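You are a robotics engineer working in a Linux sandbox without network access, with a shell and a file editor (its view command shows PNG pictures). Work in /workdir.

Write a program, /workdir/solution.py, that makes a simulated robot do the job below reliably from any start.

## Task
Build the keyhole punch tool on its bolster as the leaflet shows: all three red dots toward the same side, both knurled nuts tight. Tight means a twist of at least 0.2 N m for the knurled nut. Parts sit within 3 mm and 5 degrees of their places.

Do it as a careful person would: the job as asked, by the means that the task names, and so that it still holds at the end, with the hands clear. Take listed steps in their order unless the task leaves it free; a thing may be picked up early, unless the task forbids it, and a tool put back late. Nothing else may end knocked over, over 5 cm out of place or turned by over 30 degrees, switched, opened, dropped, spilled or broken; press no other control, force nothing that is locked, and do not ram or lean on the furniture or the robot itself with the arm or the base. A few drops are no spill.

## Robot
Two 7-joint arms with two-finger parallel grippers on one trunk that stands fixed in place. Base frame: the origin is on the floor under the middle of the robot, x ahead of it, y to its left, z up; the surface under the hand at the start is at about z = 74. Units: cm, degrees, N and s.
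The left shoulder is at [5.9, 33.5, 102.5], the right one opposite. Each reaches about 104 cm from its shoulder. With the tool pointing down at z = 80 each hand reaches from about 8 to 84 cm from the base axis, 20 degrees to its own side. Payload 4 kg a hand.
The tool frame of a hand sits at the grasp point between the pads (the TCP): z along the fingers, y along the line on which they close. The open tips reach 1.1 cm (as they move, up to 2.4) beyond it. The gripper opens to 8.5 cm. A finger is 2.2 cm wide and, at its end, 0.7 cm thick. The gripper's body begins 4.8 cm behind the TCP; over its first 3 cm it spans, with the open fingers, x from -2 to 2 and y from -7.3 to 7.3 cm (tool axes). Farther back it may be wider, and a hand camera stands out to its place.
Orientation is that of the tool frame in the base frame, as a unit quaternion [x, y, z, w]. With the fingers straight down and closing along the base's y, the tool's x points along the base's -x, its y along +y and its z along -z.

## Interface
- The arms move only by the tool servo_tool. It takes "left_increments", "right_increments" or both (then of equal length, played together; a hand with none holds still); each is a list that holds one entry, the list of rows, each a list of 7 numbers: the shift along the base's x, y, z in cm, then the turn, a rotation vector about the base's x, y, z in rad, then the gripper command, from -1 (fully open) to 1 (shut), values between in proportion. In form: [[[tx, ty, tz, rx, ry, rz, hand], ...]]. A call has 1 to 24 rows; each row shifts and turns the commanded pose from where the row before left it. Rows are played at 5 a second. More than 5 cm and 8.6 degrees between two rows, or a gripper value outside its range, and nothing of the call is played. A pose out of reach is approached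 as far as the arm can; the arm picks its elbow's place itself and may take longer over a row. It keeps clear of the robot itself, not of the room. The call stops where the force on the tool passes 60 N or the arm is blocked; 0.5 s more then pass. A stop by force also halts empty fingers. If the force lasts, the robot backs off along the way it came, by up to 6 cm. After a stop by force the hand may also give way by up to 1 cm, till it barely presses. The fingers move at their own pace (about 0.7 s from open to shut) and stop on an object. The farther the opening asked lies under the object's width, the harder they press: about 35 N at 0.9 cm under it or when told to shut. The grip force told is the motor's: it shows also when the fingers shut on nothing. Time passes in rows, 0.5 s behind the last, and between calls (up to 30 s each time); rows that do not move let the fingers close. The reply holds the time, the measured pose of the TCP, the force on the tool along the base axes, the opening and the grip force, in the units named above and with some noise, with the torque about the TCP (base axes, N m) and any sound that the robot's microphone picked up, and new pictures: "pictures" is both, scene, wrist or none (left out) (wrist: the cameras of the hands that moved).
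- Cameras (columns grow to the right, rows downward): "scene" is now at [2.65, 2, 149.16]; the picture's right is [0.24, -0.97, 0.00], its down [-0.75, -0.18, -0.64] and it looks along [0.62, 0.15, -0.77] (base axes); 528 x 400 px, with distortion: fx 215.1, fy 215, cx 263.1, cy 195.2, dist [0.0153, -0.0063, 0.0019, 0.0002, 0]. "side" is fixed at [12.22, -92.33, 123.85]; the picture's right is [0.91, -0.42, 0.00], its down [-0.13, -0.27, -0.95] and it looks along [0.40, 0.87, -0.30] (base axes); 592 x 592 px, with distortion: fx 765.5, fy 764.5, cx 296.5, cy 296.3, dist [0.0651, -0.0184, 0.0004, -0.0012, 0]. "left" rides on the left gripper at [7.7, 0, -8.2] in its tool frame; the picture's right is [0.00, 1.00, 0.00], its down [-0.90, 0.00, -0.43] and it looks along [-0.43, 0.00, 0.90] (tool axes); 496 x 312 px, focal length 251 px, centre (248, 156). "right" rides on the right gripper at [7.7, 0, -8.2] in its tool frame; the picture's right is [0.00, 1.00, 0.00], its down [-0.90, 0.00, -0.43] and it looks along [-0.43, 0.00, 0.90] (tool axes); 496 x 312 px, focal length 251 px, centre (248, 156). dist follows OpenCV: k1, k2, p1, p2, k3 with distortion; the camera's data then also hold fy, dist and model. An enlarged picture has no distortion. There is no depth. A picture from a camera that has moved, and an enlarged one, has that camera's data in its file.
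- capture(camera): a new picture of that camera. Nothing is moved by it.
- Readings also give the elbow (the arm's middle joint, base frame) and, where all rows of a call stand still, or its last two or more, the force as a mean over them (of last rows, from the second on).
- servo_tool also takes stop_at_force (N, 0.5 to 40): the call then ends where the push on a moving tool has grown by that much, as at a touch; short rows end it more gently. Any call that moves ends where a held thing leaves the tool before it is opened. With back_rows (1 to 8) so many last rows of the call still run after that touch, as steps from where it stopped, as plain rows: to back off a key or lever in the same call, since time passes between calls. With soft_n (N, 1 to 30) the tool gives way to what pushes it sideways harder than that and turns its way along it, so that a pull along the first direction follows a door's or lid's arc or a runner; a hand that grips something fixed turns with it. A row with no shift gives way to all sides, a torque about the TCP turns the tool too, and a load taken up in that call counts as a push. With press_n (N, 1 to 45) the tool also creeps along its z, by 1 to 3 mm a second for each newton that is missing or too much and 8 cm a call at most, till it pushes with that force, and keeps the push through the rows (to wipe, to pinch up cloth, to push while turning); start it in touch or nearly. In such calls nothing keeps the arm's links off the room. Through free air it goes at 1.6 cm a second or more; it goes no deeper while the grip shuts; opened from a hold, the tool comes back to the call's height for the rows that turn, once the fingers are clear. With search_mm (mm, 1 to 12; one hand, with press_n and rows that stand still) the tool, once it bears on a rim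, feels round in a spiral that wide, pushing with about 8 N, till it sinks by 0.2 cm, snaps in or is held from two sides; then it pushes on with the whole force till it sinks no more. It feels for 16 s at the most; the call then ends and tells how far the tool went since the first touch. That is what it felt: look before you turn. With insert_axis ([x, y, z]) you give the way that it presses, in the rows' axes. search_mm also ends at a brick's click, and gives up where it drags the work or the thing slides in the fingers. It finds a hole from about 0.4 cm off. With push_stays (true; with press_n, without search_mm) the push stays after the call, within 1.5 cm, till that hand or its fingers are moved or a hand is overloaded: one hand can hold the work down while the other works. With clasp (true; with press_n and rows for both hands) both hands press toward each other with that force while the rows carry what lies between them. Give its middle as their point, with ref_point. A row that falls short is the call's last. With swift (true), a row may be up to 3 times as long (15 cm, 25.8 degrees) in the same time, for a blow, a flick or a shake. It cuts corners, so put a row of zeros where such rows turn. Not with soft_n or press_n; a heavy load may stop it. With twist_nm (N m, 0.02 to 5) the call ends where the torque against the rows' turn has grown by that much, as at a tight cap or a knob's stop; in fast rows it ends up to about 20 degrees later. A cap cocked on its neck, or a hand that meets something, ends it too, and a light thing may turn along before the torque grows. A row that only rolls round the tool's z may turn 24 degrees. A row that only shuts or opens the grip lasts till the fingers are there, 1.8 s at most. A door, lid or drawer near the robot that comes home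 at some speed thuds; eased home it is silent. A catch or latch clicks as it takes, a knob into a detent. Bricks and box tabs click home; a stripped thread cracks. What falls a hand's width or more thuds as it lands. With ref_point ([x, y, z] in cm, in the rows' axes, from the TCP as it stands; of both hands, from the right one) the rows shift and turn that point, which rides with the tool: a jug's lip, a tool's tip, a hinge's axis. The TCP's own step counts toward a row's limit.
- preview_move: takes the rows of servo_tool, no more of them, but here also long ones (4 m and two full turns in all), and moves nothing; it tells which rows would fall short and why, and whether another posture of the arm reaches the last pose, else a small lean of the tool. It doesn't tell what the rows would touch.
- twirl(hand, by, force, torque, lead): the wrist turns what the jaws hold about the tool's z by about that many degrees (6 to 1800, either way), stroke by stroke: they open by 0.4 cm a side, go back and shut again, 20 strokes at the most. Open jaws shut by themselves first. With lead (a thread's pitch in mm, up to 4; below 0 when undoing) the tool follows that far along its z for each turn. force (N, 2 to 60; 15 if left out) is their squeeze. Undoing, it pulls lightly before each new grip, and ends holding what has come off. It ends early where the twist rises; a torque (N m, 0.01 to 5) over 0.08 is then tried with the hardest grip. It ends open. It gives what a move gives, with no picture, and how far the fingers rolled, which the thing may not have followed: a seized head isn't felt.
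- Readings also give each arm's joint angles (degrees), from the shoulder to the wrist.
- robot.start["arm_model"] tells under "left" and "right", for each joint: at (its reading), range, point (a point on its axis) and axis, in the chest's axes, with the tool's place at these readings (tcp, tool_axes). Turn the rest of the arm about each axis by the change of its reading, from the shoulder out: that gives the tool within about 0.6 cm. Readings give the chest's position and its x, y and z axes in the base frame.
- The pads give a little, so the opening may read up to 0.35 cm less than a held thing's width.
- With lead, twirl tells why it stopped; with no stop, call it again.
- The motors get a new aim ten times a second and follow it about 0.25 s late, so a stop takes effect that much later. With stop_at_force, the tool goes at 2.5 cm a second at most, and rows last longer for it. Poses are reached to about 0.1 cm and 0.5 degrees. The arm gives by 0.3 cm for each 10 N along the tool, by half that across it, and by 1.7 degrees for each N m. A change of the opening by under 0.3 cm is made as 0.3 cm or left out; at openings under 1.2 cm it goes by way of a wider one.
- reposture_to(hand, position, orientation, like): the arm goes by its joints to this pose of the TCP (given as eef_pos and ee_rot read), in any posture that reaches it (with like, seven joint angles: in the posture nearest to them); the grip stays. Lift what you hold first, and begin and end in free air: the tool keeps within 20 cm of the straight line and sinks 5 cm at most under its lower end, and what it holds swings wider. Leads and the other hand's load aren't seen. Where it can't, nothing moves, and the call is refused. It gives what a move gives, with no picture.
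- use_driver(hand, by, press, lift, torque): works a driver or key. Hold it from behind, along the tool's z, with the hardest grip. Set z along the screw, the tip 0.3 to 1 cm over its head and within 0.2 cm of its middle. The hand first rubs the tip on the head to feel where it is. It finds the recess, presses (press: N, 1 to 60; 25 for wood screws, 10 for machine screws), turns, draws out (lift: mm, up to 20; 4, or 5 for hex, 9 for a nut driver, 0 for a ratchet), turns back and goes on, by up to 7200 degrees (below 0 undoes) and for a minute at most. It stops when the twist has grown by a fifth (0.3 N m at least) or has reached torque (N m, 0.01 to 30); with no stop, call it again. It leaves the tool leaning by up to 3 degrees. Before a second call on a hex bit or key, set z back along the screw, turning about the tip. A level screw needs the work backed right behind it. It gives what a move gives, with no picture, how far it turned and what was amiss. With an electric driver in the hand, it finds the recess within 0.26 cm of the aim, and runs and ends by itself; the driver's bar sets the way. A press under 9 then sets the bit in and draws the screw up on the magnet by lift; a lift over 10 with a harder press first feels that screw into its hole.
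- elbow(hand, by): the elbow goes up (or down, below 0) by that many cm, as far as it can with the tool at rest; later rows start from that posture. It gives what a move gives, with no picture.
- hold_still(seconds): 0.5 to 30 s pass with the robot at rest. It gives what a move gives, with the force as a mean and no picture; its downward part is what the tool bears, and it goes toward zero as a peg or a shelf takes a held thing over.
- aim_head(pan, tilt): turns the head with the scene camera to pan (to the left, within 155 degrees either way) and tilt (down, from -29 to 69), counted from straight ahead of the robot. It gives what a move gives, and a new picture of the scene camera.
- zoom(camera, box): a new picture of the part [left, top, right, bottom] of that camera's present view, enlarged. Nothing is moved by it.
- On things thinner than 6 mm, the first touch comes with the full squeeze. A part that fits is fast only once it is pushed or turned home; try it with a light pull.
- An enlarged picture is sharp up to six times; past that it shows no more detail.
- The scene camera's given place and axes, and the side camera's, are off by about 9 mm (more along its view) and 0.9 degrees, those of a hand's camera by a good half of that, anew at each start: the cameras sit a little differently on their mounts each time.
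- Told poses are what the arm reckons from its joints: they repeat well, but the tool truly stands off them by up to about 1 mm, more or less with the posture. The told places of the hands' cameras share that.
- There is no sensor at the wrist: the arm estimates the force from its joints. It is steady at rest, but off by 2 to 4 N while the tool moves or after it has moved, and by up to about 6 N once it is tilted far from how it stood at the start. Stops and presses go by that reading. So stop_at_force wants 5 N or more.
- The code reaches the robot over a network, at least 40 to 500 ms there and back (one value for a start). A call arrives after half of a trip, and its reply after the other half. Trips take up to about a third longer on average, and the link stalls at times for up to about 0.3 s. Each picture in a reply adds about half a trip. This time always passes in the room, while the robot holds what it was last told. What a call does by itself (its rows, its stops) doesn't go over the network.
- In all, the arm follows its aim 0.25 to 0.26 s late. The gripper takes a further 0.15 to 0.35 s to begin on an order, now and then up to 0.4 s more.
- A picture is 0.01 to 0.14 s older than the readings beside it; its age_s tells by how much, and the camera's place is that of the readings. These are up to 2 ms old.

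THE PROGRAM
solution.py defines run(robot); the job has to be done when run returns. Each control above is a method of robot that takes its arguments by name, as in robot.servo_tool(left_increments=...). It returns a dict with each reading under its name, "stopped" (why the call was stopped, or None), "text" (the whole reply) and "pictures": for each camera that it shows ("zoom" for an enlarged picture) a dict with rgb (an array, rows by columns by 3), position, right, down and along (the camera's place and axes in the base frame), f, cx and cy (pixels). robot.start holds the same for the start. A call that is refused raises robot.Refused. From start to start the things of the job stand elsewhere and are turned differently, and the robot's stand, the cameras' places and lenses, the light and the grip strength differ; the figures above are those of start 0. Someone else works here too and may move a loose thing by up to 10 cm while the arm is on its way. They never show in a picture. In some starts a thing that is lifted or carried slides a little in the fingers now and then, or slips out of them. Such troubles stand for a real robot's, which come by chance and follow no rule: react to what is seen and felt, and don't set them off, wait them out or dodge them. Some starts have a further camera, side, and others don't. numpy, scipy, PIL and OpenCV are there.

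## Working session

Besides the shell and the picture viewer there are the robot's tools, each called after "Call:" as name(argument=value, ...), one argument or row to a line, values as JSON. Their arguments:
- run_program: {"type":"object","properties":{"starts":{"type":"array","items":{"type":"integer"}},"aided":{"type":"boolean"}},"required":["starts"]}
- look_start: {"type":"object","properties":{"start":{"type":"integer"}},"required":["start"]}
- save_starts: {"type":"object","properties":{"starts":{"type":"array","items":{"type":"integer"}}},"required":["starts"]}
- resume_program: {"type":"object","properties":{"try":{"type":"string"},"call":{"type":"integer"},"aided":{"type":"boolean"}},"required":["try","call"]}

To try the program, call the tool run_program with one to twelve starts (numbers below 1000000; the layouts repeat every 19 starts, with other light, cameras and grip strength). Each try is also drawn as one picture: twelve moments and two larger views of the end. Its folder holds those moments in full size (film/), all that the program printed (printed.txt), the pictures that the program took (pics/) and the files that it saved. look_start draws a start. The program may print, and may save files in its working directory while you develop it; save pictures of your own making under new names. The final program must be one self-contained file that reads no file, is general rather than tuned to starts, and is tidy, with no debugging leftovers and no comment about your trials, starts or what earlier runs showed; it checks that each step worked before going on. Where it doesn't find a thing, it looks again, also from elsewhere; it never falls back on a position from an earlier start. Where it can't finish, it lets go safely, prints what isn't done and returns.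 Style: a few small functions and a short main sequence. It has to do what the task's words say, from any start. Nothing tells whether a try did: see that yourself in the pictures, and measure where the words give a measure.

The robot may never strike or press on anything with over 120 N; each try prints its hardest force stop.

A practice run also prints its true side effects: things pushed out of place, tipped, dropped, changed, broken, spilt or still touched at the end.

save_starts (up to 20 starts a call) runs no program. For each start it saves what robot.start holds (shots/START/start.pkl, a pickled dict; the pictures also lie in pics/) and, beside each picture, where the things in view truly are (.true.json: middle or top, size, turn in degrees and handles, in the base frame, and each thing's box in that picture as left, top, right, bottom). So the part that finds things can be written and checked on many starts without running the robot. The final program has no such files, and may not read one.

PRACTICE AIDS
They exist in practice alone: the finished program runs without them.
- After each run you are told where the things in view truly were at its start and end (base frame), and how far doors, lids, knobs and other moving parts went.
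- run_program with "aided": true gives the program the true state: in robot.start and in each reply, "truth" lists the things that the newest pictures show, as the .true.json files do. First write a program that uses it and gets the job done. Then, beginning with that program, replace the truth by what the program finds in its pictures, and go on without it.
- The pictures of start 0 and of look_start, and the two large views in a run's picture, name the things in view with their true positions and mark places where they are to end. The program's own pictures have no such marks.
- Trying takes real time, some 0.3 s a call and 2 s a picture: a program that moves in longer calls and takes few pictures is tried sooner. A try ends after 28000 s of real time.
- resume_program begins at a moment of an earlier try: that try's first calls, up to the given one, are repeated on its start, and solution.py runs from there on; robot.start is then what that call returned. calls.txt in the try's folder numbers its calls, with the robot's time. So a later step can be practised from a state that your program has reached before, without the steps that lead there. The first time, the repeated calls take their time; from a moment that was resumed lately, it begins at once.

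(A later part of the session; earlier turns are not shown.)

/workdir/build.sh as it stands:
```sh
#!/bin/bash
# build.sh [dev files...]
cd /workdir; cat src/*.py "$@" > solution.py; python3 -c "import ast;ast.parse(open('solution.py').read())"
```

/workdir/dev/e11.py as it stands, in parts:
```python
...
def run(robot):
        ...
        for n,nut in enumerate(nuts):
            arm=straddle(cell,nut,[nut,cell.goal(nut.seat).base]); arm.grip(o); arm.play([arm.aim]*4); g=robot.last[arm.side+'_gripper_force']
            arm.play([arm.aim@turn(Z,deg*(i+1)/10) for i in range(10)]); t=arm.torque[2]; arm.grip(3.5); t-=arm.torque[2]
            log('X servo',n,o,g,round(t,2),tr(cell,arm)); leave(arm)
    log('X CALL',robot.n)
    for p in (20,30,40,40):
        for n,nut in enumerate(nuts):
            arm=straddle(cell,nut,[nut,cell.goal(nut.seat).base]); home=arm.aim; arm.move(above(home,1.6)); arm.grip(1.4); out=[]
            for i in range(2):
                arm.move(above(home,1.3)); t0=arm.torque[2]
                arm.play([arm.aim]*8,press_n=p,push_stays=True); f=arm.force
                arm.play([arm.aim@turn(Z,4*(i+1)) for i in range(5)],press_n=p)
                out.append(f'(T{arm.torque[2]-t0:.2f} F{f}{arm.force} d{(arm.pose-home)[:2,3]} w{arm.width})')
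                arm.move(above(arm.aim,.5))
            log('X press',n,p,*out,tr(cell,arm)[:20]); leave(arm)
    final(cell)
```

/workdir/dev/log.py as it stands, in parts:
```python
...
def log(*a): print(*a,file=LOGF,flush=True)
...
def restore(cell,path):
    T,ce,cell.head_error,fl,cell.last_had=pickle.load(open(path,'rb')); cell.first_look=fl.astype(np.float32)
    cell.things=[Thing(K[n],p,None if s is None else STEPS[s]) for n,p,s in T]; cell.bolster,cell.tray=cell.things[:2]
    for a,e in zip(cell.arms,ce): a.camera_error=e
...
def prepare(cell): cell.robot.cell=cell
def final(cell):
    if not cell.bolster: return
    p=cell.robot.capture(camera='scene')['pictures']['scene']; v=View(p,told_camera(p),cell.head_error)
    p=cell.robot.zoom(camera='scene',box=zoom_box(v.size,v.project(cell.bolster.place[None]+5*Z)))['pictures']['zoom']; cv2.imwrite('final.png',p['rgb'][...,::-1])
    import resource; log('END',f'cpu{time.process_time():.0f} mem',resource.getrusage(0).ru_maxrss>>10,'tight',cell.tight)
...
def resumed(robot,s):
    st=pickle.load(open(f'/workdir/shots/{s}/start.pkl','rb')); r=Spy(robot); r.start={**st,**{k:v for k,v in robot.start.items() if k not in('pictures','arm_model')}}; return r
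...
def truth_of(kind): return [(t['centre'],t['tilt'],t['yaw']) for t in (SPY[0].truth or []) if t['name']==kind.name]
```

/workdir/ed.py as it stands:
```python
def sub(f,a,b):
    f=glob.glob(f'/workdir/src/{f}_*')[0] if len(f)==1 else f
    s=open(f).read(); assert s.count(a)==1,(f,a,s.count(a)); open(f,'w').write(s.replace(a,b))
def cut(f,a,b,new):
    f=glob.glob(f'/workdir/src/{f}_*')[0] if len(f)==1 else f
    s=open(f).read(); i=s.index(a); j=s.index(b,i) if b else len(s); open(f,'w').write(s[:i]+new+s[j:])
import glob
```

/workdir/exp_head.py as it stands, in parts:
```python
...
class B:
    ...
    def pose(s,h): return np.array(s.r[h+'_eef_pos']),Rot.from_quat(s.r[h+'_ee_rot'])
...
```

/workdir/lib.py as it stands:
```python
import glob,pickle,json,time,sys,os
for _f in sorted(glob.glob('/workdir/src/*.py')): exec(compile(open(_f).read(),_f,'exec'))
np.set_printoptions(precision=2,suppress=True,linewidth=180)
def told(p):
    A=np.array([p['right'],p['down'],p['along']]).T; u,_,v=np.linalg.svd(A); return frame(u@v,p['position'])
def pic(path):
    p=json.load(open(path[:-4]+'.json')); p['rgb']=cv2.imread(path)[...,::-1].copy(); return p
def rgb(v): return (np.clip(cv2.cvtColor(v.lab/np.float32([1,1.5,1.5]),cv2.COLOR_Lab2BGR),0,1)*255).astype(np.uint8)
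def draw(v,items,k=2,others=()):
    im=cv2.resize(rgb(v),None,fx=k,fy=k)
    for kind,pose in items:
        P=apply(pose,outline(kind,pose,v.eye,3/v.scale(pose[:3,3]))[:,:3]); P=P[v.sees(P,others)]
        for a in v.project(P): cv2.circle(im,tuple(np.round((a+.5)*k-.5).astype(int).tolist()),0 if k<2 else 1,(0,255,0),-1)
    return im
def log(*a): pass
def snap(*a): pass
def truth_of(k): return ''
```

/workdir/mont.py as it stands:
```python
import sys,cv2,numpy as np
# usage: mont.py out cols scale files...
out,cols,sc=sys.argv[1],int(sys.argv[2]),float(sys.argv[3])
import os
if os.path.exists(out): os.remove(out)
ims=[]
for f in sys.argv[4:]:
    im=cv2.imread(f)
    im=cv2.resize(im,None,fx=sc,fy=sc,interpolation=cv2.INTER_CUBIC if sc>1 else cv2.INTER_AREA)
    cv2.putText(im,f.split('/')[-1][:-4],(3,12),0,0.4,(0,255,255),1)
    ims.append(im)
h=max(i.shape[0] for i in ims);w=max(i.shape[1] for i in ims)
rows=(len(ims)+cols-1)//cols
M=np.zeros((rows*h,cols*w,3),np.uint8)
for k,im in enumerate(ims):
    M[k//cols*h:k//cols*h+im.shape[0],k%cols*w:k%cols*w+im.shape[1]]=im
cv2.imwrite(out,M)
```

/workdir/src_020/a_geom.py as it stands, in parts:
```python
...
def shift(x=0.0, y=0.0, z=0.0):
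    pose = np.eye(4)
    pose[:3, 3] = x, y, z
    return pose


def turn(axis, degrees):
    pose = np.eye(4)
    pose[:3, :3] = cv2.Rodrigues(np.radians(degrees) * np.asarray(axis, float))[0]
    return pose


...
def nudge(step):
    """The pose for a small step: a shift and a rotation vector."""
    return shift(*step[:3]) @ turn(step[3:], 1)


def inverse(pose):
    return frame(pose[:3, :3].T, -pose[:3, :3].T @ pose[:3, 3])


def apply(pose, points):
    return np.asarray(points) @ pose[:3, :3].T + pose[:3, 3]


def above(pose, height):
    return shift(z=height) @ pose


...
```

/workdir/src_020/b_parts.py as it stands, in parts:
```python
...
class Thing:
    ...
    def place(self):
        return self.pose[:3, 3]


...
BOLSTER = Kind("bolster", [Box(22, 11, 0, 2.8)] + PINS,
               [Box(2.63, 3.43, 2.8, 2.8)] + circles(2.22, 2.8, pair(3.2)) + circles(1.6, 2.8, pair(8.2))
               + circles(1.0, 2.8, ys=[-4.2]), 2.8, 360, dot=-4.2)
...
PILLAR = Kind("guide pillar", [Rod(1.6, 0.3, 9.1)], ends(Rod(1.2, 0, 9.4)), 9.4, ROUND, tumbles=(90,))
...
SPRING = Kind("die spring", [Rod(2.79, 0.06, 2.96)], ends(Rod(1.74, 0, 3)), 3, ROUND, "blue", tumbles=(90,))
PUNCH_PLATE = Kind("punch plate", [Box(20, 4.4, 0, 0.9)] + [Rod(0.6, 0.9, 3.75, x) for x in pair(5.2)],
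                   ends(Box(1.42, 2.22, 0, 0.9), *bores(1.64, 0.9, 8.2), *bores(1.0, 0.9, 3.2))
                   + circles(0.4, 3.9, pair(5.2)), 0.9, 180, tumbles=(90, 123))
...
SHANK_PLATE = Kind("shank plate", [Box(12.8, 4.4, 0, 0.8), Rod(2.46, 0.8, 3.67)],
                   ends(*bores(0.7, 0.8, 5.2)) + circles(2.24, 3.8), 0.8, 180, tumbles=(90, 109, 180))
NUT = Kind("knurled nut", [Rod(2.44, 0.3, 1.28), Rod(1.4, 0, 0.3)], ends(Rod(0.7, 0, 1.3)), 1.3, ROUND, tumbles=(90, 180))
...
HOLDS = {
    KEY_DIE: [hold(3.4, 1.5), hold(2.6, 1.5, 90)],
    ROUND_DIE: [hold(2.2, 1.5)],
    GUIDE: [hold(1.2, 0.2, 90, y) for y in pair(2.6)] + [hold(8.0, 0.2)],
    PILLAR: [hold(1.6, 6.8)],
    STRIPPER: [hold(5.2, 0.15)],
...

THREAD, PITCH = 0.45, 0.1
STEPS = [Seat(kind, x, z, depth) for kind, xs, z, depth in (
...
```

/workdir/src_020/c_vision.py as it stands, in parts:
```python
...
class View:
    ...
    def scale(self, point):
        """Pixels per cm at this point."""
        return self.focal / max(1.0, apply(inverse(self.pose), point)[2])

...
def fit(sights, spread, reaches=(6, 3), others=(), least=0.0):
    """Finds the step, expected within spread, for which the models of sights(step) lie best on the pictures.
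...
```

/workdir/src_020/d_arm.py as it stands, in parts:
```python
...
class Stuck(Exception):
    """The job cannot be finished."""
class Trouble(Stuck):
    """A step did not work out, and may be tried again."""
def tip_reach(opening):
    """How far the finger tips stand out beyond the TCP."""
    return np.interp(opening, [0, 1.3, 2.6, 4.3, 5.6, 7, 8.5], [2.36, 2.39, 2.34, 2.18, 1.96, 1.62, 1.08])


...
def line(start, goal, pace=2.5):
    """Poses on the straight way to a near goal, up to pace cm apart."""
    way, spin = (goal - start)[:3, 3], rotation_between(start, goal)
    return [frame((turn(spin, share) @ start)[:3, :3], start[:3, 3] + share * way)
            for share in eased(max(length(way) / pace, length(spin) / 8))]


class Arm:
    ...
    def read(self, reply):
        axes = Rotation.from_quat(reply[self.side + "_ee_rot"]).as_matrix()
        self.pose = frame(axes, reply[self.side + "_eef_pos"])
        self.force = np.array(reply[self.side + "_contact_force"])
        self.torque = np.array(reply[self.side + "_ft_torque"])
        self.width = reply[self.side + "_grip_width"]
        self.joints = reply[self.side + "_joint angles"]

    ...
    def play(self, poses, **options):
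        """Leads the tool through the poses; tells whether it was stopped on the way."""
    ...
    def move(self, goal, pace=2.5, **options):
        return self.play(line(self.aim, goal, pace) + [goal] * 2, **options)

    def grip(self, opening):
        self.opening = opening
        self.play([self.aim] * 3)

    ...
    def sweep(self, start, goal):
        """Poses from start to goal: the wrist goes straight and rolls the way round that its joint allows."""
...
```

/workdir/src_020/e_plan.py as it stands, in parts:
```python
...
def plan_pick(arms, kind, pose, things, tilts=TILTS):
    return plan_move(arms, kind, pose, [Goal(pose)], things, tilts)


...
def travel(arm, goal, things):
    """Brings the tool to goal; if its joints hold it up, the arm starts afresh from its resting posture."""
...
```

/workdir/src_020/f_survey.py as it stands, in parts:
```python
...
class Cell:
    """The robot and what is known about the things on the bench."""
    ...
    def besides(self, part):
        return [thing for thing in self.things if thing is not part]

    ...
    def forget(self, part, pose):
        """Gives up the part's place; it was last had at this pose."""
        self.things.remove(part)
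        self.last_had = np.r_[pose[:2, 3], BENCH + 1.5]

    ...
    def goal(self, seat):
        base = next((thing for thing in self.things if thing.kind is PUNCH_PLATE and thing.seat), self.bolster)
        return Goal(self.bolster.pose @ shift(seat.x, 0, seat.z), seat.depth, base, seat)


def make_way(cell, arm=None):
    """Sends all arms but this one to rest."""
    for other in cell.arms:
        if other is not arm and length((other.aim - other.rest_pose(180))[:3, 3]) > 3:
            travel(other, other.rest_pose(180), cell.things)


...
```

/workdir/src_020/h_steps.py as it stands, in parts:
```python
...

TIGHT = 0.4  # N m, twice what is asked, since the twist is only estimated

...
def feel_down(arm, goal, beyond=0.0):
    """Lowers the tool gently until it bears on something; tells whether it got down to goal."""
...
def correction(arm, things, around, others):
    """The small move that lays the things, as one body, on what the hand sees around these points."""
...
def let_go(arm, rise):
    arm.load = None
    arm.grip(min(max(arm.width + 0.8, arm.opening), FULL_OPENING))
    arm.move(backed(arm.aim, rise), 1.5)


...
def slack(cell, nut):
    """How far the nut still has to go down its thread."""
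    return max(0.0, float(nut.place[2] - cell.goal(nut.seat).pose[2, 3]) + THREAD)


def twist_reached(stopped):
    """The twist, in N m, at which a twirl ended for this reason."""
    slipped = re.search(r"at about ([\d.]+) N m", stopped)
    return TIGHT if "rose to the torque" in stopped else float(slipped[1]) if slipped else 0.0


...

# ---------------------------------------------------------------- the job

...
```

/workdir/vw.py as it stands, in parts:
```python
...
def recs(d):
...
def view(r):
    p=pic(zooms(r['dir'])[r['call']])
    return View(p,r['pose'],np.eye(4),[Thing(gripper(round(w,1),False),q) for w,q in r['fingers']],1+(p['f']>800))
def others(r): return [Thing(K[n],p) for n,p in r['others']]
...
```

Call:
resume_program(
  try="020_start42",
  call=390,
  aided=true,
)

```text
start 42: the program ran to its end; ended at 2285 s after 396 calls; force stops 0; side effects: none; picture: runs/032_start42/film.png
truly, at the start (base frame, cm): keyhole die middle [54.9, -20.6, 77.9], turned -97.0 degrees; keyhole punch middle [83.8, -14.2, 76.5], turned -116.0 degrees; stripper plate middle [47.0, 33.0, 74.4], turned 121.0 degrees; punch plate middle [61.8, 32.7, 75.9], turned 105.0 degrees; shank plate middle [75.9, 44.7, 75.9], turned -97.0 degrees; guide pillar middle [70.5, -10.8, 79.0], turned -97.0 degrees; round die middle [56.2, -9.1, 77.9], turned -97.0 degrees; stock guide middle [73.6, 28.6, 74.5], turned 144.0 degrees; die spring middle [63.4, -9.9, 78.3], turned -97.0 degrees; round punch middle [42.8, -2.4, 76.5], turned -18.0 degrees; guide pillar middle [69.9, -16.5, 79.0], turned -97.0 degrees; round die middle [55.6, -14.8, 77.9], turned -97.0 degrees; stock guide middle [70.5, 9.2, 74.5], turned -45.0 degrees; die spring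 middle [62.7, -15.7, 78.3], turned -97.0 degrees; round punch middle [38.7, -12.7, 76.5], turned 119.0 degrees; knurled nut middle [54.2, -26.4, 77.4], turned -97.0 degrees
truly, at the end (base frame, cm): keyhole die middle [58.0, 9.5, 76.5], turned -90.0 degrees; keyhole punch middle [58.1, 9.5, 80.9], turned -92.0 degrees; stripper plate middle [58.1, 9.5, 78.3], turned 90.0 degrees; punch plate middle [58.1, 9.5, 83.6], turned 89.0 degrees; shank plate middle [58.0, 9.4, 85.3], turned 89.0 degrees; guide pillar middle [58.1, 17.7, 79.1], turned -79.0 degrees; stock guide middle [58.0, 14.7, 77.3], turned 90.0 degrees; die spring middle [58.2, 17.7, 80.2], turned -75.0 degrees; round punch middle [58.1, 12.7, 80.9], turned -49.0 degrees; guide pillar middle [58.0, 1.3, 79.1], turned -79.0 degrees; stock guide middle [58.0, 4.3, 77.3], turned -90.0 degrees; die spring middle [58.0, 1.3, 80.2], turned -95.0 degrees; round punch middle [58.0, 6.3, 80.9], turned 103.0 degrees; knurled nut middle [58.0, 4.3, 84.8], turned -96.0 degrees; knurled nut middle [58.2, 14.7, 84.8], turned 73.0 degrees; leaflet middle [91.3, 12.3, 87.3], turned -94.0 degrees
```

```bash
cd /workdir; grep -h '^X' runs/032*/log.txt | cut -c1-420
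```

```text
X run 0 (2080.0, '') (-79,1,t0)
X 0 2.3/60:-0.02(-30,1,t0) 2.3/60:-0.01(26,1,t0) 2.3/60:0.00(30,1,t0) 2.3/60:-0.01(46,1,t0) 2.3/60:-0.01(56,1,t0) 0/30:0.05(86,1,t2) 0/30:0.05(116,1,t3) 35/20:0.16(135,1,t3) 35/20:0.08(135,0,t3) 2.3/-30:-0.03(112,0,t2) 0/-20:-0.10(97,0,t3)
X [{'name': 'knurled nut', 'centre': [58.0, 4.4, 84.8], 'size': [2.5, 2.5, 1.3], 'yaw': -172.0, 'tilt': 0, 'foot_top_z': [84.2, 85.5]}]
X run 0 (-1100.0, '') (73,0,t0)
X run 1 (2080.0, '') (73,-83,t0)
X 1 2.3/60:0.00(73,-30,t0) 2.3/60:0.00(73,26,t0) 2.3/60:0.00(73,31,t0) 2.3/60:0.02(73,45,t0) 2.3/60:-0.01(73,66,t2) 0/30:0.10(73,88,t2) 0/30:0.03(73,96,t2) 35/20:0.41(73,97,t2) 35/20:0.24(73,97,t2) 2.3/-30:-0.08(73,90,t1) 0/-20:-0.30(72,73,t1) 0/-100:-0.10(72,-22,t0)
X run 0 (950.0, '') (-59,-22,t0)
X 0 2.3/60:0.06(-12,-22,t0) 2.3/60:-0.04(-5,-22,t0) 2.3/60:-0.01(-4,-22,t0)
X 1 2.3/60:-0.03(-4,-19,t0) 2.3/60:0.01(-4,-17,t0) 2.3/60:-0.02(-4,-15,t0)
X 0 0/10:0.11(6,-15,t0)
X 1 0/10:0.07(6,-11,t0)
X 0 0/10:0.16(9,-11,t0)
X 1 0/10:0.14(9,-7,t0)
X 0 0/10:0.16(9,-7,t0)
X 1 0/10:0.18(9,-2,t0)
X 0 0/10:0.13(9,-2,t0)
X 1 0/10:0.17(9,6,t0)
X 0 40/10:0.41(13,6,t0)
X 1 40/10:0.37(14,12,t0)
X 0 40/10:0.24(14,12,t0)
X 1 40/10:0.31(14,15,t0)
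X 0 40/10:0.20(18,15,t0)
X 1 40/10:0.45(18,15,t0)
X 0 40/10:0.31(18,15,t0)
X 1 40/10:0.34(18,15,t0)
X run 0 (900.0, '') (22,17,t0)
X run 1 (900.0, '') (22,19,t0)
X 0 0/-10:-0.10(21,19,t0)
X 1 0/-10:0.00(21,18,t0)
```

```bash
cd /workdir; python3 - <<'E'
from ed import *
sub('b','THREAD, PITCH = 0.45, 0.1','THREAD, PITCH = 0.6, 0.1')
sub('h','TIGHT = 0.4  # N m, twice what is asked, since the twist is only estimated','TIGHT = 0.25  # N m; more than is asked, since the arm only estimates the twist')
cut('h','def twist_reached','# ---------------------------------------------------------------- the job','''def hover(cell, part):
    """Brings the open fingers plumb over a fitted part; returns the arm and the tool's pose for gripping it."""
    plan = plan_pick(cell.arms, part.kind, part.pose, cell.besides(part), tilts=[0])
    if not plan:
        raise Stuck(f"no hand can get at the {part.kind.name}")
    arm, tool = plan.arm, plan.start @ plan.grasp
    make_way(cell, arm)
    arm.opening = plan.opening
    travel(arm, above(tool, part.kind.height + 4), cell.things)
    return arm, tool


def straddle(arm, tool, part):
    """Lowers the open fingers round the part."""
    if not feel_down(arm, tool):
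        let_go(arm, 6)
        raise Trouble(f"the fingers met something beside the {part.kind.name}")


def screw_down(cell, nut, beyond, squeeze):
    """Turns the nut till it stops, by its slack and this angle at most; returns the arm, which waits over it."""
    arm, tool = hover(cell, nut)
    tool = correction(arm, [nut, cell.goal(nut.seat).base], apply(nut.pose, NUT.hull), cell.things) @ tool
    straddle(arm, tool, nut)
    limit, turned, stopped = 360 * slack(cell, nut) / PITCH + beyond, 0, None
    while turned < limit - 10 and not stopped:
        reply = cell.robot.twirl(hand=arm.side, by=min(limit - turned, 1800), lead=10 * PITCH, force=squeeze, torque=0.4)
        arm.read(reply)
        turned, stopped = turned + max(reply["fingers rolled"], 10), reply["stopped"]
    log('nut', nut.place, arm.side, turned, stopped)  # DEV
    arm.aim, arm.opening = arm.pose, max(arm.width, arm.opening)
    arm.move(above(arm.aim, 3), 1.5)
    arm.move(arm.aim @ turn(Z, -arm.roll_sense * arm.joints[-1]))
    arm.play(arm.sweep(arm.aim, above(tool, 3)))
    nut.pose = above(nut.pose, -min(turned / 360 * PITCH, slack(cell, nut)))
    if slack(cell, nut) > 0.25:
        raise Trouble(f"a nut could not be screwed down ({stopped})")
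    return arm


def bear_down(arm, nut):
    """Turns the nut on under the pressing finger tips, which twist harder than a grip can, and measures the twist."""
    arm.grip(1.3)
    top = above(arm.aim, nut.place[2] + NUT.height + tip_reach(arm.opening) - arm.aim[2, 3])
    home, twists, tight = feel_down(arm, top), [], False
    for _ in range(10 * home):
        arm.move(above(top, 0.3))
        idle = arm.torque[2]
        if not arm.play([arm.aim] * 8 + line(arm.aim, arm.aim @ turn(Z, 15)), press_n=40):
            twists.append(arm.torque[2] - idle)
        arm.move(above(arm.aim, 0.5))
        if tight := len(twists) > 3 and np.mean(twists[-3:]) > TIGHT:
            break
    log('nut twists', home, np.array(twists))  # DEV
    arm.move(above(top, 4))
    if not tight:
        raise Trouble("a nut does not get tight")


def square_up(cell, plate):
    """Brings the plate back to the middle of its play on the pillars, out of which tightening pushes it."""
    arm, tool = hover(cell, plate)
    actual, wanted = (correction(arm, [thing], apply(plate.pose, plate.kind.hull), cell.things) @ tool
                      for thing in (plate, cell.bolster))
    straddle(arm, actual, plate)
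    arm.grip(HOLDS[plate.kind][0].width - 1)
    arm.move(wanted)
    let_go(arm, 9)


def tighten(cell):
    """Runs both nuts down, so that the shank plate stays level, and then tightens them."""
    nuts = [thing for thing in cell.things if thing.kind is NUT]
    try:
        for nut in nuts:
            if slack(cell, nut) > PITCH:
                screw_down(cell, nut, -30, 15)
        for nut in reversed(nuts):
            bear_down(screw_down(cell, nut, 540, 60), nut)
    except Trouble:
        cell.forget(nut, nut.pose)
        raise
    cell.tight = True
    square_up(cell, cell.goal(nut.seat).base)


''')
E
cat > dev/e13.py <<'E'

def run(robot):
    robot=resumed(robot,4); cell=Cell(robot); prepare(cell); restore(cell,'/workdir/runs/020_start42/state390.pkl')
    for a in cell.arms: a.opening=a.width
    for t in cell.things:
        if t.kind is NUT: t.pose=above(t.pose,.15)
    def show(tag):
        robot.capture(camera='scene'); log('X',tag,*[truth_of(k) for k in (NUT,PUNCH_PLATE,SHANK_PLATE,SPRING,PILLAR)])
    global square_up
    sq=square_up
    def square_up(c,p):
        for i in range(3): show('before'); sq(c,p)
    tighten(cell); make_way(cell); show('end'); final(cell)
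E
./build.sh dev/log.py dev/e13.py
```

```text
(no output)
```

Call:
resume_program(
  try="020_start42",
  call=390,
  aided=true,
)

```text
start 42: the program ran to its end; ended at 1467 s after 94 calls; force stops 0; side effects: none; picture: runs/033_start42/film.png
truly, at the start (base frame, cm): keyhole die middle [54.9, -20.6, 77.9], turned -97.0 degrees; keyhole punch middle [83.8, -14.2, 76.5], turned -116.0 degrees; stripper plate middle [47.0, 33.0, 74.4], turned 121.0 degrees; punch plate middle [61.8, 32.7, 75.9], turned 105.0 degrees; shank plate middle [75.9, 44.7, 75.9], turned -97.0 degrees; guide pillar middle [70.5, -10.8, 79.0], turned -97.0 degrees; round die middle [56.2, -9.1, 77.9], turned -97.0 degrees; stock guide middle [73.6, 28.6, 74.5], turned 144.0 degrees; die spring middle [63.4, -9.9, 78.3], turned -97.0 degrees; round punch middle [42.8, -2.4, 76.5], turned -18.0 degrees; guide pillar middle [69.9, -16.5, 79.0], turned -97.0 degrees; round die middle [55.6, -14.8, 77.9], turned -97.0 degrees; stock guide middle [70.5, 9.2, 74.5], turned -45.0 degrees; die spring middle [62.7, -15.7, 78.3], turned -97.0 degrees; round punch middle [38.7, -12.7, 76.5], turned 119.0 degrees; knurled nut middle [54.2, -26.4, 77.4], turned -97.0 degrees
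truly, at the end (base frame, cm): keyhole die middle [58.0, 9.5, 76.5], turned -90.0 degrees; keyhole punch middle [58.0, 9.4, 80.9], turned -91.0 degrees; stripper plate middle [58.0, 9.4, 78.3], turned 90.0 degrees; punch plate middle [57.9, 9.4, 83.6], turned 90.0 degrees; shank plate middle [58.0, 9.4, 85.3], turned 90.0 degrees; guide pillar middle [58.0, 17.6, 79.1], turned -79.0 degrees; stock guide middle [58.0, 14.7, 77.3], turned 90.0 degrees; die spring middle [58.0, 17.6, 80.2], turned -76.0 degrees; round punch middle [58.0, 12.6, 80.9], turned -49.0 degrees; guide pillar middle [58.0, 1.2, 79.1], turned -79.0 degrees; stock guide middle [58.0, 4.3, 77.3], turned -90.0 degrees; die spring middle [58.0, 1.2, 80.2], turned -95.0 degrees; round punch middle [57.9, 6.2, 80.9], turned 104.0 degrees; knurled nut middle [57.9, 4.2, 84.8], turned -62.0 degrees; knurled nut middle [58.0, 14.6, 84.8], turned 46.0 degrees; bolt crank middle [54.5, -35.0, 74.8], turned -90.0 degrees
```

```bash
cd /workdir; grep -h -E '^(X|nut|base)' runs/033*/log.txt | cut -c1-330; grep -h press_n runs/033*/log.txt | cut -c1-200
```

```text
base [-0.    0.18  0.01  0.   -0.01 -0.07] 0.62
nut [58.   4.3 84.8] left 2130.0 None
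base [ 0.04  0.21  0.   -0.   -0.01 -0.06] 0.75
nut [57.99 14.7  84.8 ] left 2130.0 None
base [ 0.02  0.16  0.    0.   -0.01 -0.06] 0.77
nut [57.99 14.7  84.21] left 570.0 None
nut twists True [0.17 0.48 0.53 0.45]
base [-0.08 -0.05  0.   -0.    0.01  0.05] 0.35
nut [58.    4.3  84.21] left 570.0 None
nut twists True [0.11 0.41 0.24 0.66]
X before [([57.9, 4.1, 84.8], 0, -63.0), ([58.0, 14.5, 84.8], 0, 46.0)] [([58.0, 9.3, 83.6], 0, 89.0)] [([58.0, 9.4, 85.3], 0, 89.0)] [([58.1, 17.6, 80.2], 0, -76.0), ([58.0, 1.2, 80.2], 0, -95.0)] [([58.0, 17.6, 79.1], 2, -79.0), ([58.0, 1.2, 79.1], 2, -79.0)]
base [ 0.02 -0.16  0.    0.    0.   -0.81] 0.86
base [ 0.04  0.03  0.    0.   -0.   -0.06] 0.95
X before [([57.9, 4.2, 84.8], 0, -63.0), ([58.0, 14.6, 84.8], 0, 46.0)] [([58.0, 9.4, 83.6], 0, 89.0)] [([58.0, 9.4, 85.3], 0, 89.0)] [([58.0, 17.6, 80.2], 0, -76.0), ([58.0, 1.2, 80.2], 0, -95.0)] [([58.0, 17.6, 79.1], 2, -79.0), ([58.0, 1.2, 79.1], 2, -79.0)]
base [ 0.01 -0.15  0.   -0.    0.   -0.66] 0.87
base [ 0.02  0.01  0.    0.   -0.   -0.06] 0.95
X before [([57.9, 4.2, 84.8], 0, -62.0), ([58.0, 14.6, 84.8], 0, 46.0)] [([58.0, 9.4, 83.6], 0, 90.0)] [([58.0, 9.4, 85.3], 0, 89.0)] [([58.0, 17.6, 80.2], 0, -76.0), ([58.0, 1.2, 80.2], 0, -95.0)] [([58.0, 17.6, 79.1], 2, -79.0), ([58.0, 1.2, 79.1], 1, -79.0)]
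base [ 0.03 -0.09  0.01  0.    0.   -0.52] 0.87
base [ 0.06  0.05  0.01  0.01 -0.   -0.06] 0.95
X end [([57.9, 4.2, 84.8], 0, -62.0), ([58.0, 14.6, 84.8], 0, 46.0)] [([57.9, 9.4, 83.6], 0, 90.0)] [([58.0, 9.4, 85.3], 0, 90.0)] [([58.0, 17.6, 80.2], 0, -76.0), ([58.0, 1.2, 80.2], 0, -95.0)] [([58.0, 17.6, 79.1], 2, -79.0), ([58.0, 1.2, 79.1], 1, -79.0)]
  #30 t1293 servo l12 {'press_n': 40} p[58.17, 14.79, 87.9] F[-9.4, 5.3, 38.6] T[0.18, 0.54, 0.24] w1.36 
  #33 t1299 servo l12 {'press_n': 40} p[58.24, 14.75, 87.9] F[-4.6, 0.7, 40.0] T[0.33, 0.47, 0.27] w1.36 
  #36 t1306 servo l12 {'press_n': 40} p[58.26, 14.72, 87.89] F[-1.8, -0.4, 39.8] T[0.25, 0.05, 0.34] w1.36 
  #39 t1312 servo l12 {'press_n': 40} p[58.17, 14.75, 87.9] F[0.6, 0.5, 41.9] T[0.12, 0.01, 0.24] w1.39 
  #52 t1392 servo l12 {'press_n': 40} p[58.03, 4.09, 87.9] F[-10.1, 7.1, 39.3] T[0.06, 0.53, 0.05] w1.36 
  #55 t1398 servo l12 {'press_n': 40} p[58.17, 4.19, 87.91] F[-7.2, 3.5, 39.0] T[0.13, 0.19, 0.32] w1.45 
  #58 t1404 servo l12 {'press_n': 40} p[58.1, 4.16, 87.91] F[-3.8, 1.3, 41.3] T[0.19, -0.11, 0.11] w1.48 
  #61 t1410 servo l12 {'press_n': 40} p[58.1, 4.16, 87.91] F[-0.1, 1.2, 41.0] T[-0.07, 0.16, 0.37] w1.48 
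```

```bash
cd /workdir && python3 - <<'E'
from ed import *
sub('h','screw_down(cell, nut, -30, 15)','screw_down(cell, nut, 0, 15)')
sub('h','''    arm.move(wanted)
''','''    goal = wanted @ inverse(actual) @ arm.pose
    for _ in range(3):
        arm.move(goal @ inverse(arm.pose) @ arm.aim)
''')
sub('dev/e13.py','range(3)','range(2)')
E
./build.sh dev/log.py dev/e13.py; cat s4.py | head -40; cat vw.py
```

```text
from s2 import *
class C(Cell):
    def __init__(s): s.things=[]; s.head_error=np.eye(4)
for d in sorted(glob.glob('runs/00[67]*'))[int(sys.argv[1])::2]:
    s,V,TT,big,err=prep(d); t0=time.time(); out=f'{s}:'
    p=pickle.load(open(d+'/survey.pkl','rb'))['pics'][0]
    for v in V: v.pose=v.told
    c=C(); b=find_fixture(V,BOLSTER,shift(58,0,BENCH),30); out+=f' bol{length(b.place-big[-1].place):.1f}/{bearing(b.pose[:3,0]):.0f}'
    c.bolster=big[-1]; calibrate_head(c,V)
    for v in V: v.pose=v.told@c.head_error
    lf=find_leaflet(View(p,told(p),c.head_error),c.bolster); out+=f' lf{(lf.place-c.bolster.place)[:2].round()}{bearing(lf.pose[:3,0]):.0f}'
    c.tray=find_fixture(V,TRAY,shift(58,0,BENCH),45); out+=f' tray{length(c.tray.place-big[-2].place):.1f}/{bearing(c.tray.pose[:3,0]):.0f}'
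    c.things=[c.bolster,c.tray,lf]; worst=0
    for kind in (PILLAR, SPRING, KEY_DIE, NUT, ROUND_DIE, PUNCH_PLATE, STRIPPER, SHANK_PLATE, GUIDE, KEY_PUNCH, ROUND_PUNCH):
        n=sum(q.kind is kind for q in STEPS); R=[]
        tr=[t.place for t in TT if t.kind is kind]+[apply(big[-2].pose,[2.9,0,2.8])]*(kind is NUT)
        for pose,sh in matches(c,V,kind):
            if len(R)<=n and all(gap_to(apply(pose,(kind.face-.3)*Z),t.kind.solids,t.pose)>.4 for t in c.things):
                e=min(length(pose[:3,3]-t) for t in tr); R.append(f'{sh*100:.0f}'+('' if e<1 else 'x'+(str(pose[:3,3].round().astype(int)) if sh>.55 else '')))
                if len(R)<=n: c.things.append(Thing(kind,pose)); worst=max(worst,e)
        out+=f' {kind.name.split()[0][:2]}{kind.name.split()[-1][:2]} '+','.join(R)
    print(out,'worst',round(worst,1),'t',round(time.time()-t0),flush=True)
import resource; print(resource.getrusage(0).ru_maxrss>>10)
from lib import *
K={k.name:k for k in [*HOLDS,BOLSTER,TRAY,LEAFLET]}
def recs(d):
    out=[]
    if not os.path.exists(d+'/views.pkl'): return out
    with open(d+'/views.pkl','rb') as f:
        while 1:
            try: r=pickle.load(f)
            except Exception: break
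            r['dir']=d; out.append(r)
    return out
@lru_cache(None)
def zooms(d):
    calls=[int(l.split()[0]) for l in open(d+'/calls.txt') if l.split()[0].isdigit() and 'zoom' in l]
    return dict(zip(calls,sorted(glob.glob(d+'/pics/*_zoom.png'),key=lambda f:int(f.split('/')[-1].split('_')[0]))))
def view(r):
    p=pic(zooms(r['dir'])[r['call']])
    return View(p,r['pose'],np.eye(4),[Thing(gripper(round(w,1),False),q) for w,q in r['fingers']],1+(p['f']>800))
def others(r): return [Thing(K[n],p) for n,p in r['others']]
def crop(r,kind,pose,size=330,overlay=True,oth=()):
    p=pic(zooms(r['dir'])[r['call']]); v=View(p,r['pose'],np.eye(4),view(r).blinds)
    P=v.project(apply(pose,kind.hull)); c=(P.min(0)+P.max(0))/2; h=(P.max(0)-P.min(0)).max()*.6; k=size/2/h
    im=cv2.warpAffine(p['rgb'][...,::-1],np.array([[k,0,size/2-k*c[0]],[0,k,size/2-k*c[1]]]),(size,size),flags=cv2.INTER_CUBIC)
    if overlay:
        Q=apply(pose,outline(kind,pose,v.eye,9/k/v.scale(pose[:3,3]))[:,:3]); Q=Q[v.sees(Q,oth)]
        for a in v.project(Q): cv2.circle(im,tuple(np.round((a-c)*k+size/2).astype(int).tolist()),1,(0,255,0),-1)
    return im
def sheet(ims,cols,name):
    ims=ims+[ims[0]*0]*(-len(ims)%cols); cv2.imwrite(name,np.vstack([np.hstack(ims[i:i+cols]) for i in range(0,len(ims),cols)]))
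def state(d,i=-1): return pickle.load(open(sorted(glob.glob(d+'/state*.pkl'),key=lambda f:int(f.split('state')[-1][:-4]))[i],'rb'))
def overviews(d):
    he=state(d)[2]; Zs=zooms(d)
    calls=[int(l.split()[0]) for l in open(d+'/calls.txt') if 'aim_head' in l]
    return [(lambda c=c:[View(p,told_camera(p),he) for p in (pic(Zs[c+i]) for i in range(1,7))]) for c in calls]
```

Call:
resume_program(
  try="020_start42",
  call=390,
  aided=true,
)

```text
start 42: the program ran to its end; ended at 1448 s after 91 calls; force stops 0; side effects: none; picture: runs/034_start42/film.png
truly, at the start (base frame, cm): keyhole die middle [54.9, -20.6, 77.9], turned -97.0 degrees; keyhole punch middle [83.8, -14.2, 76.5], turned -116.0 degrees; stripper plate middle [47.0, 33.0, 74.4], turned 121.0 degrees; punch plate middle [61.8, 32.7, 75.9], turned 105.0 degrees; shank plate middle [75.9, 44.7, 75.9], turned -97.0 degrees; guide pillar middle [70.5, -10.8, 79.0], turned -97.0 degrees; round die middle [56.2, -9.1, 77.9], turned -97.0 degrees; stock guide middle [73.6, 28.6, 74.5], turned 144.0 degrees; die spring middle [63.4, -9.9, 78.3], turned -97.0 degrees; round punch middle [42.8, -2.4, 76.5], turned -18.0 degrees; guide pillar middle [69.9, -16.5, 79.0], turned -97.0 degrees; round die middle [55.6, -14.8, 77.9], turned -97.0 degrees; stock guide middle [70.5, 9.2, 74.5], turned -45.0 degrees; die spring middle [62.7, -15.7, 78.3], turned -97.0 degrees; round punch middle [38.7, -12.7, 76.5], turned 119.0 degrees; knurled nut middle [54.2, -26.4, 77.4], turned -97.0 degrees
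truly, at the end (base frame, cm): keyhole die middle [58.0, 9.5, 76.5], turned -90.0 degrees; keyhole punch middle [58.1, 9.6, 80.9], turned -90.0 degrees; stripper plate middle [58.0, 9.6, 78.3], turned 90.0 degrees; punch plate middle [58.1, 9.5, 83.6], turned 90.0 degrees; shank plate middle [58.1, 9.6, 85.3], turned 90.0 degrees; guide pillar middle [58.0, 17.8, 79.1], turned -79.0 degrees; stock guide middle [58.0, 14.7, 77.3], turned 90.0 degrees; die spring middle [58.0, 17.8, 80.2], turned -75.0 degrees; round punch middle [58.1, 12.7, 80.9], turned -49.0 degrees; guide pillar middle [58.0, 1.4, 79.1], turned -79.0 degrees; stock guide middle [58.0, 4.3, 77.3], turned -90.0 degrees; die spring middle [58.0, 1.4, 80.2], turned -94.0 degrees; round punch middle [58.1, 6.3, 80.9], turned 104.0 degrees; knurled nut middle [58.1, 4.3, 84.8], turned -84.0 degrees; knurled nut middle [58.1, 14.7, 84.8], turned 67.0 degrees; bolt crank middle [54.5, -35.0, 74.8], turned -90.0 degrees
```

```bash
cd /workdir; grep -h -E '^(X|nut|base)' runs/034*/log.txt | cut -c1-330
```

```text
base [-0.    0.18  0.    0.   -0.01 -0.07] 0.67
nut [58.   4.3 84.8] left 2160.0 None
base [ 0.03  0.22  0.   -0.   -0.01 -0.16] 0.75
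nut [57.99 14.7  84.8 ] left 2160.0 None
base [ 0.02  0.16 -0.   -0.   -0.   -0.24] 0.77
nut [57.99 14.7  84.2 ] left 540.0 None
nut twists True [0.36 0.43 0.37 0.47]
base [ 0.07 -0.12 -0.01  0.   -0.   -0.08] 0.76
nut [58.   4.3 84.2] left 540.0 None
nut twists True [0.14 0.47 0.47 0.51]
X before [([57.8, 4.3, 84.8], 0, -85.0), ([58.0, 14.7, 84.8], 0, 66.0)] [([57.9, 9.5, 83.6], 0, 89.0)] [([58.0, 9.5, 85.3], 0, 89.0)] [([58.1, 17.7, 80.2], 0, -75.0), ([57.9, 1.2, 80.2], 0, -95.0)] [([58.0, 17.7, 79.1], 0, -78.0), ([57.9, 1.3, 79.1], 2, -79.0)]
base [ 0.03  0.27  0.01  0.    0.   -0.37] 0.8
base [ 0.04  0.04  0.    0.   -0.   -0.04] 0.95
X before [([58.0, 4.4, 84.8], 0, -84.0), ([58.0, 14.8, 84.8], 0, 67.0)] [([58.0, 9.6, 83.6], 0, 90.0)] [([58.1, 9.6, 85.3], 0, 90.0)] [([58.0, 17.8, 80.2], 0, -75.0), ([58.0, 1.4, 80.2], 0, -94.0)] [([58.0, 17.8, 79.1], 1, -79.0), ([58.0, 1.4, 79.1], 1, -79.0)]
base [0.07 0.15 0.01 0.01 0.   0.06] 0.82
base [ 0.03  0.05  0.01  0.01 -0.   -0.04] 0.95
X end [([58.1, 4.3, 84.8], 0, -84.0), ([58.1, 14.7, 84.8], 0, 67.0)] [([58.1, 9.5, 83.6], 0, 90.0)] [([58.1, 9.6, 85.3], 0, 90.0)] [([58.0, 17.8, 80.2], 0, -75.0), ([58.0, 1.4, 80.2], 0, -94.0)] [([58.0, 17.8, 79.1], 1, -79.0), ([58.0, 1.4, 79.1], 1, -79.0)]
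```

```bash
cd /workdir && export OMP_NUM_THREADS=1; ls runs/034*/v*; python3 mont.py /tmp/a.png 2 1.6 runs/034*/v005* runs/034*/v007*; cat > n2.py <<'E'
from vw import *
for d in ('runs/033_start42','runs/034_start42'):
  for r in recs(d):
    if r['items'][0][0]!='punch plate': continue
    v=view(r); O=others(r); b=[t for t in O if t.kind is BOLSTER][0]; pl=Thing(PUNCH_PLATE,b.pose@shift(0,0,7.7)); pivot=shift(*pl.place)
    out=[]
    for T in ([pl],[pl]+[t for t in O if t.kind in (SHANK_PLATE,NUT)]):
      for reach in ((5,3),(9,5,3)):
        step,share=fit(lambda s:[(v,v.pose,t.kind,pivot@nudge(s)@inverse(pivot)@t.pose) for t in T],(0.2,0.2,0.05,0.1,0.1,0.7),reach,[t for t in O if t not in T])
        out.append(f'{step[[0,1,5]].round(2)} {share:.2f}')
    print(d[5:8],r['n'],round(v.scale(pl.place),1),*out)
E
python3 n2.py
```

```text
runs/034_start42/v001_base.jpg
runs/034_start42/v002_base.jpg
runs/034_start42/v003_base.jpg
runs/034_start42/v004_base.jpg
runs/034_start42/v005_base.jpg
runs/034_start42/v006_base.jpg
runs/034_start42/v007_base.jpg
runs/034_start42/v008_base.jpg
runs/034_start42/views.pklTraceback (most recent call last):
  File "/workdir/n2.py", line 5, in <module>
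    v=view(r); O=others(r); b=[t for t in O if t.kind is BOLSTER][0]; pl=Thing(PUNCH_PLATE,b.pose@shift(0,0,7.7)); pivot=shift(*pl.place)
  File "/workdir/vw.py", line 17, in view
    p=pic(zooms(r['dir'])[r['call']])
          ~~~~~~~~~~~~~~~^^^^^^^^^^^
KeyError: 66
```

View /tmp/a.png

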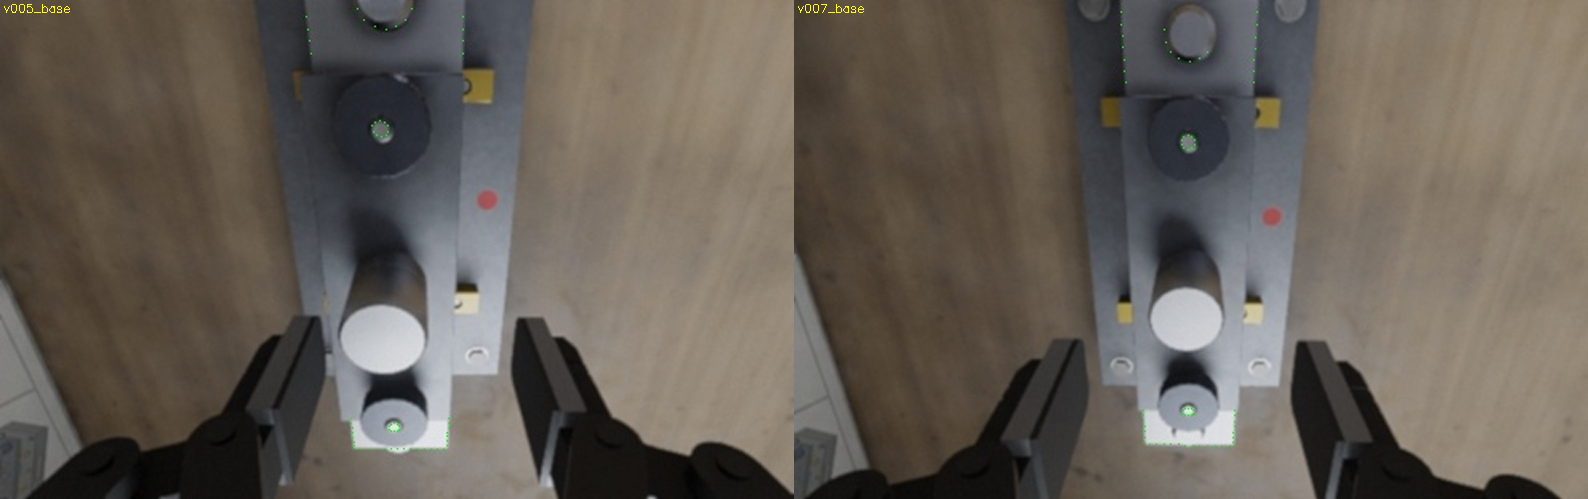

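```bash
cd /workdir && export OMP_NUM_THREADS=1; sed -i "s/    v=view(r); O=/    cs=[int(l.split()[0]) for l in open(d+'\/calls.txt') if 'zoom' in l and int(l.split()[0])>390]; zooms(d).clear(); zooms(d).update(zip([c-390 for c in cs],sorted(glob.glob(d+'\/pics\/*_zoom.png'))[-len(cs):])); v=view(r); O=/" n2.py; python3 n2.py
```

```text
033 5 14.6 [ 0.02 -0.16 -0.82] 0.86 [ 0.02 -0.16 -0.82] 0.86 [ 0.04 -0.16 -0.86] 0.47 [ 0.03 -0.15 -0.85] 0.47
033 7 14.6 [ 0.01 -0.16 -0.67] 0.87 [ 0.01 -0.15 -0.67] 0.87 [ 0.02 -0.14 -0.72] 0.47 [ 0.02 -0.14 -0.7 ] 0.47
033 9 14.6 [ 0.03 -0.09 -0.52] 0.87 [ 0.03 -0.09 -0.53] 0.87 [ 0.04 -0.07 -0.56] 0.47 [ 0.04 -0.07 -0.55] 0.47
034 5 16.5 [ 0.03  0.28 -0.37] 0.79 [ 0.03  0.28 -0.37] 0.80 [ 0.03  0.24 -0.48] 0.41 [ 0.03  0.29 -0.54] 0.43
034 7 14.7 [0.07 0.15 0.06] 0.81 [0.07 0.15 0.06] 0.81 [0.09 0.14 0.02] 0.47 [0.09 0.14 0.01] 0.47
```

```bash
cd /workdir && grep -n -B7 -A12 'v005' runs/034*/log.txt | cut -c1-170; grep -h -A1 ' elbow ' runs/020*/log.txt | grep -v '^--' | cut -c1-130 | head -20; grep -c ' elbow ' runs/020*/log.txt | tr '\n' ' '
```

```text
72-  #63 t1397 servo l12 {'press_n': 40} p[58.25, 4.09, 87.92] F[2.6, -1.9, 39.3] T[-0.05, 0.24, 0.22] w1.36 
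73-  #64 t1399 servo l5  p[58.24, 4.1, 87.92] F[5.1, -3.9, 31.8] T[-0.02, 0.12, 0.18] w1.33 
74-nut twists True [0.14 0.47 0.47 0.51]
75-  #65 t1400 servo l6  p[57.17, 4.86, 88.76] F[0.7, 1.7, 1.3] T[-0.03, 0.14, -0.13] w1.28 
76-X before [([57.8, 4.3, 84.8], 0, -85.0), ([58.0, 14.7, 84.8], 0, 66.0)] [([57.9, 9.5, 83.6], 0, 89.0)] [([58.0, 9.5, 85.3], 0, 89.0)] [([58.1, 17.7, 80.2], 0, -75.0), 
77-  #67 t1405 servo l16  p[57.1, 10.2, 88.77] F[-2.4, 0.4, 2.0] T[0.12, -0.31, -0.12] w5.41 
78-base [ 0.03  0.27  0.01  0.    0.   -0.37] 0.8
79:   [v005 call 68]
80-base [ 0.04  0.04  0.    0.   -0.   -0.04] 0.95
81-   [v006 call 69]
82-  #70 t1409 servo l17 {'stop_at_force': 8} p[58.02, 9.84, 83.97] F[-2.5, -0.4, 1.2] T[0.17, -0.28, 0.15] w5.41 
83-  #71 t1415 servo l3  p[58.01, 9.83, 83.98] F[-2.6, -0.7, 1.7] T[0.17, -0.13, 0.18] w4.4 
84-  #72 t1416 servo l5  p[58.01, 9.82, 83.99] F[-3.0, 2.5, 1.7] T[0.21, -0.23, -0.06] w4.4 
85-  #73 t1418 servo l5  p[58.07, 9.7, 84.0] F[-3.6, 5.1, 3.3] T[0.07, -0.22, 0.0] w4.4 
86-  #74 t1420 servo l5  p[58.04, 9.61, 83.98] F[-2.0, 5.4, 2.8] T[0.18, -0.08, -0.11] w4.4 
87-  #75 t1422 servo l3  p[58.05, 9.61, 83.99] F[-2.2, 0.6, 0.7] T[0.03, -0.19, 0.11] w5.2 
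88-  #76 t1424 servo l10  p[57.93, 9.26, 92.91] F[-0.8, 0.0, -1.6] T[0.1, -0.09, -0.19] w5.2 
89-X before [([58.0, 4.4, 84.8], 0, -84.0), ([58.0, 14.8, 84.8], 0, 67.0)] [([58.0, 9.6, 83.6], 0, 90.0)] [([58.1, 9.6, 85.3], 0, 90.0)] [([58.0, 17.8, 80.2], 0, -75.0), 
90-  #78 t1427 servo l9  p[57.95, 9.55, 91.87] F[-1.5, 0.6, 2.5] T[0.11, -0.13, -0.02] w5.47 
91-base [0.07 0.15 0.01 0.01 0.   0.06] 0.82
  #70 t143 elbow r0 {'by': 20} p[58.96, 7.5, 89.93] F[-0.7, -0.9, 1.4] T[0.26, -0.23, 0.04] w8.53 right hand out of reach, approac
  #71 t144 servo r2  p[58.96, 7.5, 89.92] F[-0.7, -0.9, 1.4] T[0.27, -0.24, 0.04] w8.53 
  #53 t164 elbow r0 {'by': 20} p[62.38, -25.73, 87.07] F[0.6, 0.6, 1.0] T[-0.04, -0.06, -0.06] w8.53 right hand out of reach, appr
  #54 t165 servo r2  p[62.38, -25.73, 87.06] F[0.6, 0.6, 1.0] T[-0.05, -0.09, -0.05] w8.53 
  #59 t178 elbow r0 {'by': 20} p[62.34, -25.76, 87.09] F[-0.3, 0.0, -1.4] T[0.24, -0.16, -0.05] w8.53 right hand out of reach, app
  #60 t179 servo r2  p[62.32, -25.77, 87.05] F[-0.2, -0.1, -1.3] T[0.25, -0.18, -0.01] w8.53 
  #28 t76 elbow r0 {'by': 20} p[57.98, -5.43, 89.96] F[-3.7, -2.8, -1.6] T[0.35, -0.53, 0.03] w8.52 right hand out of reach, appro
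  #29 t78 servo r2  p[57.98, -5.44, 89.93] F[-3.5, -2.8, -1.7] T[0.36, -0.51, 0.02] w8.52 
  #352 t1345 elbow r0 {'by': 20} p[57.81, -10.62, 93.11] F[-1.6, 1.0, -3.6] T[-0.2, -0.24, 0.02] w8.52 right hand out of reach, ap
  #353 t1346 servo r2  p[57.81, -10.62, 93.1] F[-1.8, 1.1, -3.5] T[-0.21, -0.25, 0.01] w8.52 
  #358 t1358 elbow r0 {'by': 20} p[57.79, -10.62, 93.02] F[-2.1, -1.0, -2.1] T[0.05, -0.35, -0.02] w8.52 right hand out of reach, 
  #359 t1360 servo r2  p[57.77, -10.61, 92.98] F[-2.4, -1.3, -1.9] T[0.1, -0.37, -0.05] w8.52 
  #13 t32 elbow l0 {'by': 20} p[58.07, 5.99, 90.07] F[-1.6, -0.5, -0.1] T[-0.09, -0.21, -0.06] w8.53 left hand out of reach, appro
  #14 t33 servo l2  p[58.07, 5.99, 90.04] F[-1.6, -0.5, 0.0] T[-0.09, -0.21, -0.06] w8.53 
  #19 t46 elbow l0 {'by': 20} p[58.08, 5.95, 89.93] F[-1.9, -0.4, 0.4] T[-0.02, -0.32, -0.14] w8.53 left hand out of reach, approa
  #20 t47 servo l2  p[58.06, 5.95, 89.91] F[-1.9, -0.3, 0.3] T[-0.02, -0.31, -0.14] w8.53 
  #32 t81 elbow r0 {'by': 20} p[58.04, 4.52, 89.96] F[-0.8, -1.8, 0.2] T[0.2, -0.01, 0.06] w8.53 right hand out of reach, approach
  #33 t82 servo r2  p[58.03, 4.52, 89.96] F[-0.8, -1.7, 0.1] T[0.2, -0.03, 0.05] w8.53 
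  #13 t31 elbow l0 {'by': 20} p[57.03, 9.69, 90.08] F[-0.6, -0.4, 1.7] T[0.19, -0.17, -0.14] w8.52 left hand out of reach, approac
  #14 t32 servo l2  p[57.03, 9.69, 90.03] F[-0.5, -0.8, 1.7] T[0.24, -0.14, -0.15] w8.52 
runs/020_start38/log.txt:1 runs/020_start39/log.txt:2 runs/020_start40/log.txt:3 runs/020_start41/log.txt:3 runs/020_start42/log.txt:6 runs/020_start43/log.txt:6 runs/020_start44/log.txt:1 runs/020_start45/log.txt:0 runs/020_start46/log.txt:1 runs/020_start47/log.txt:11 
```

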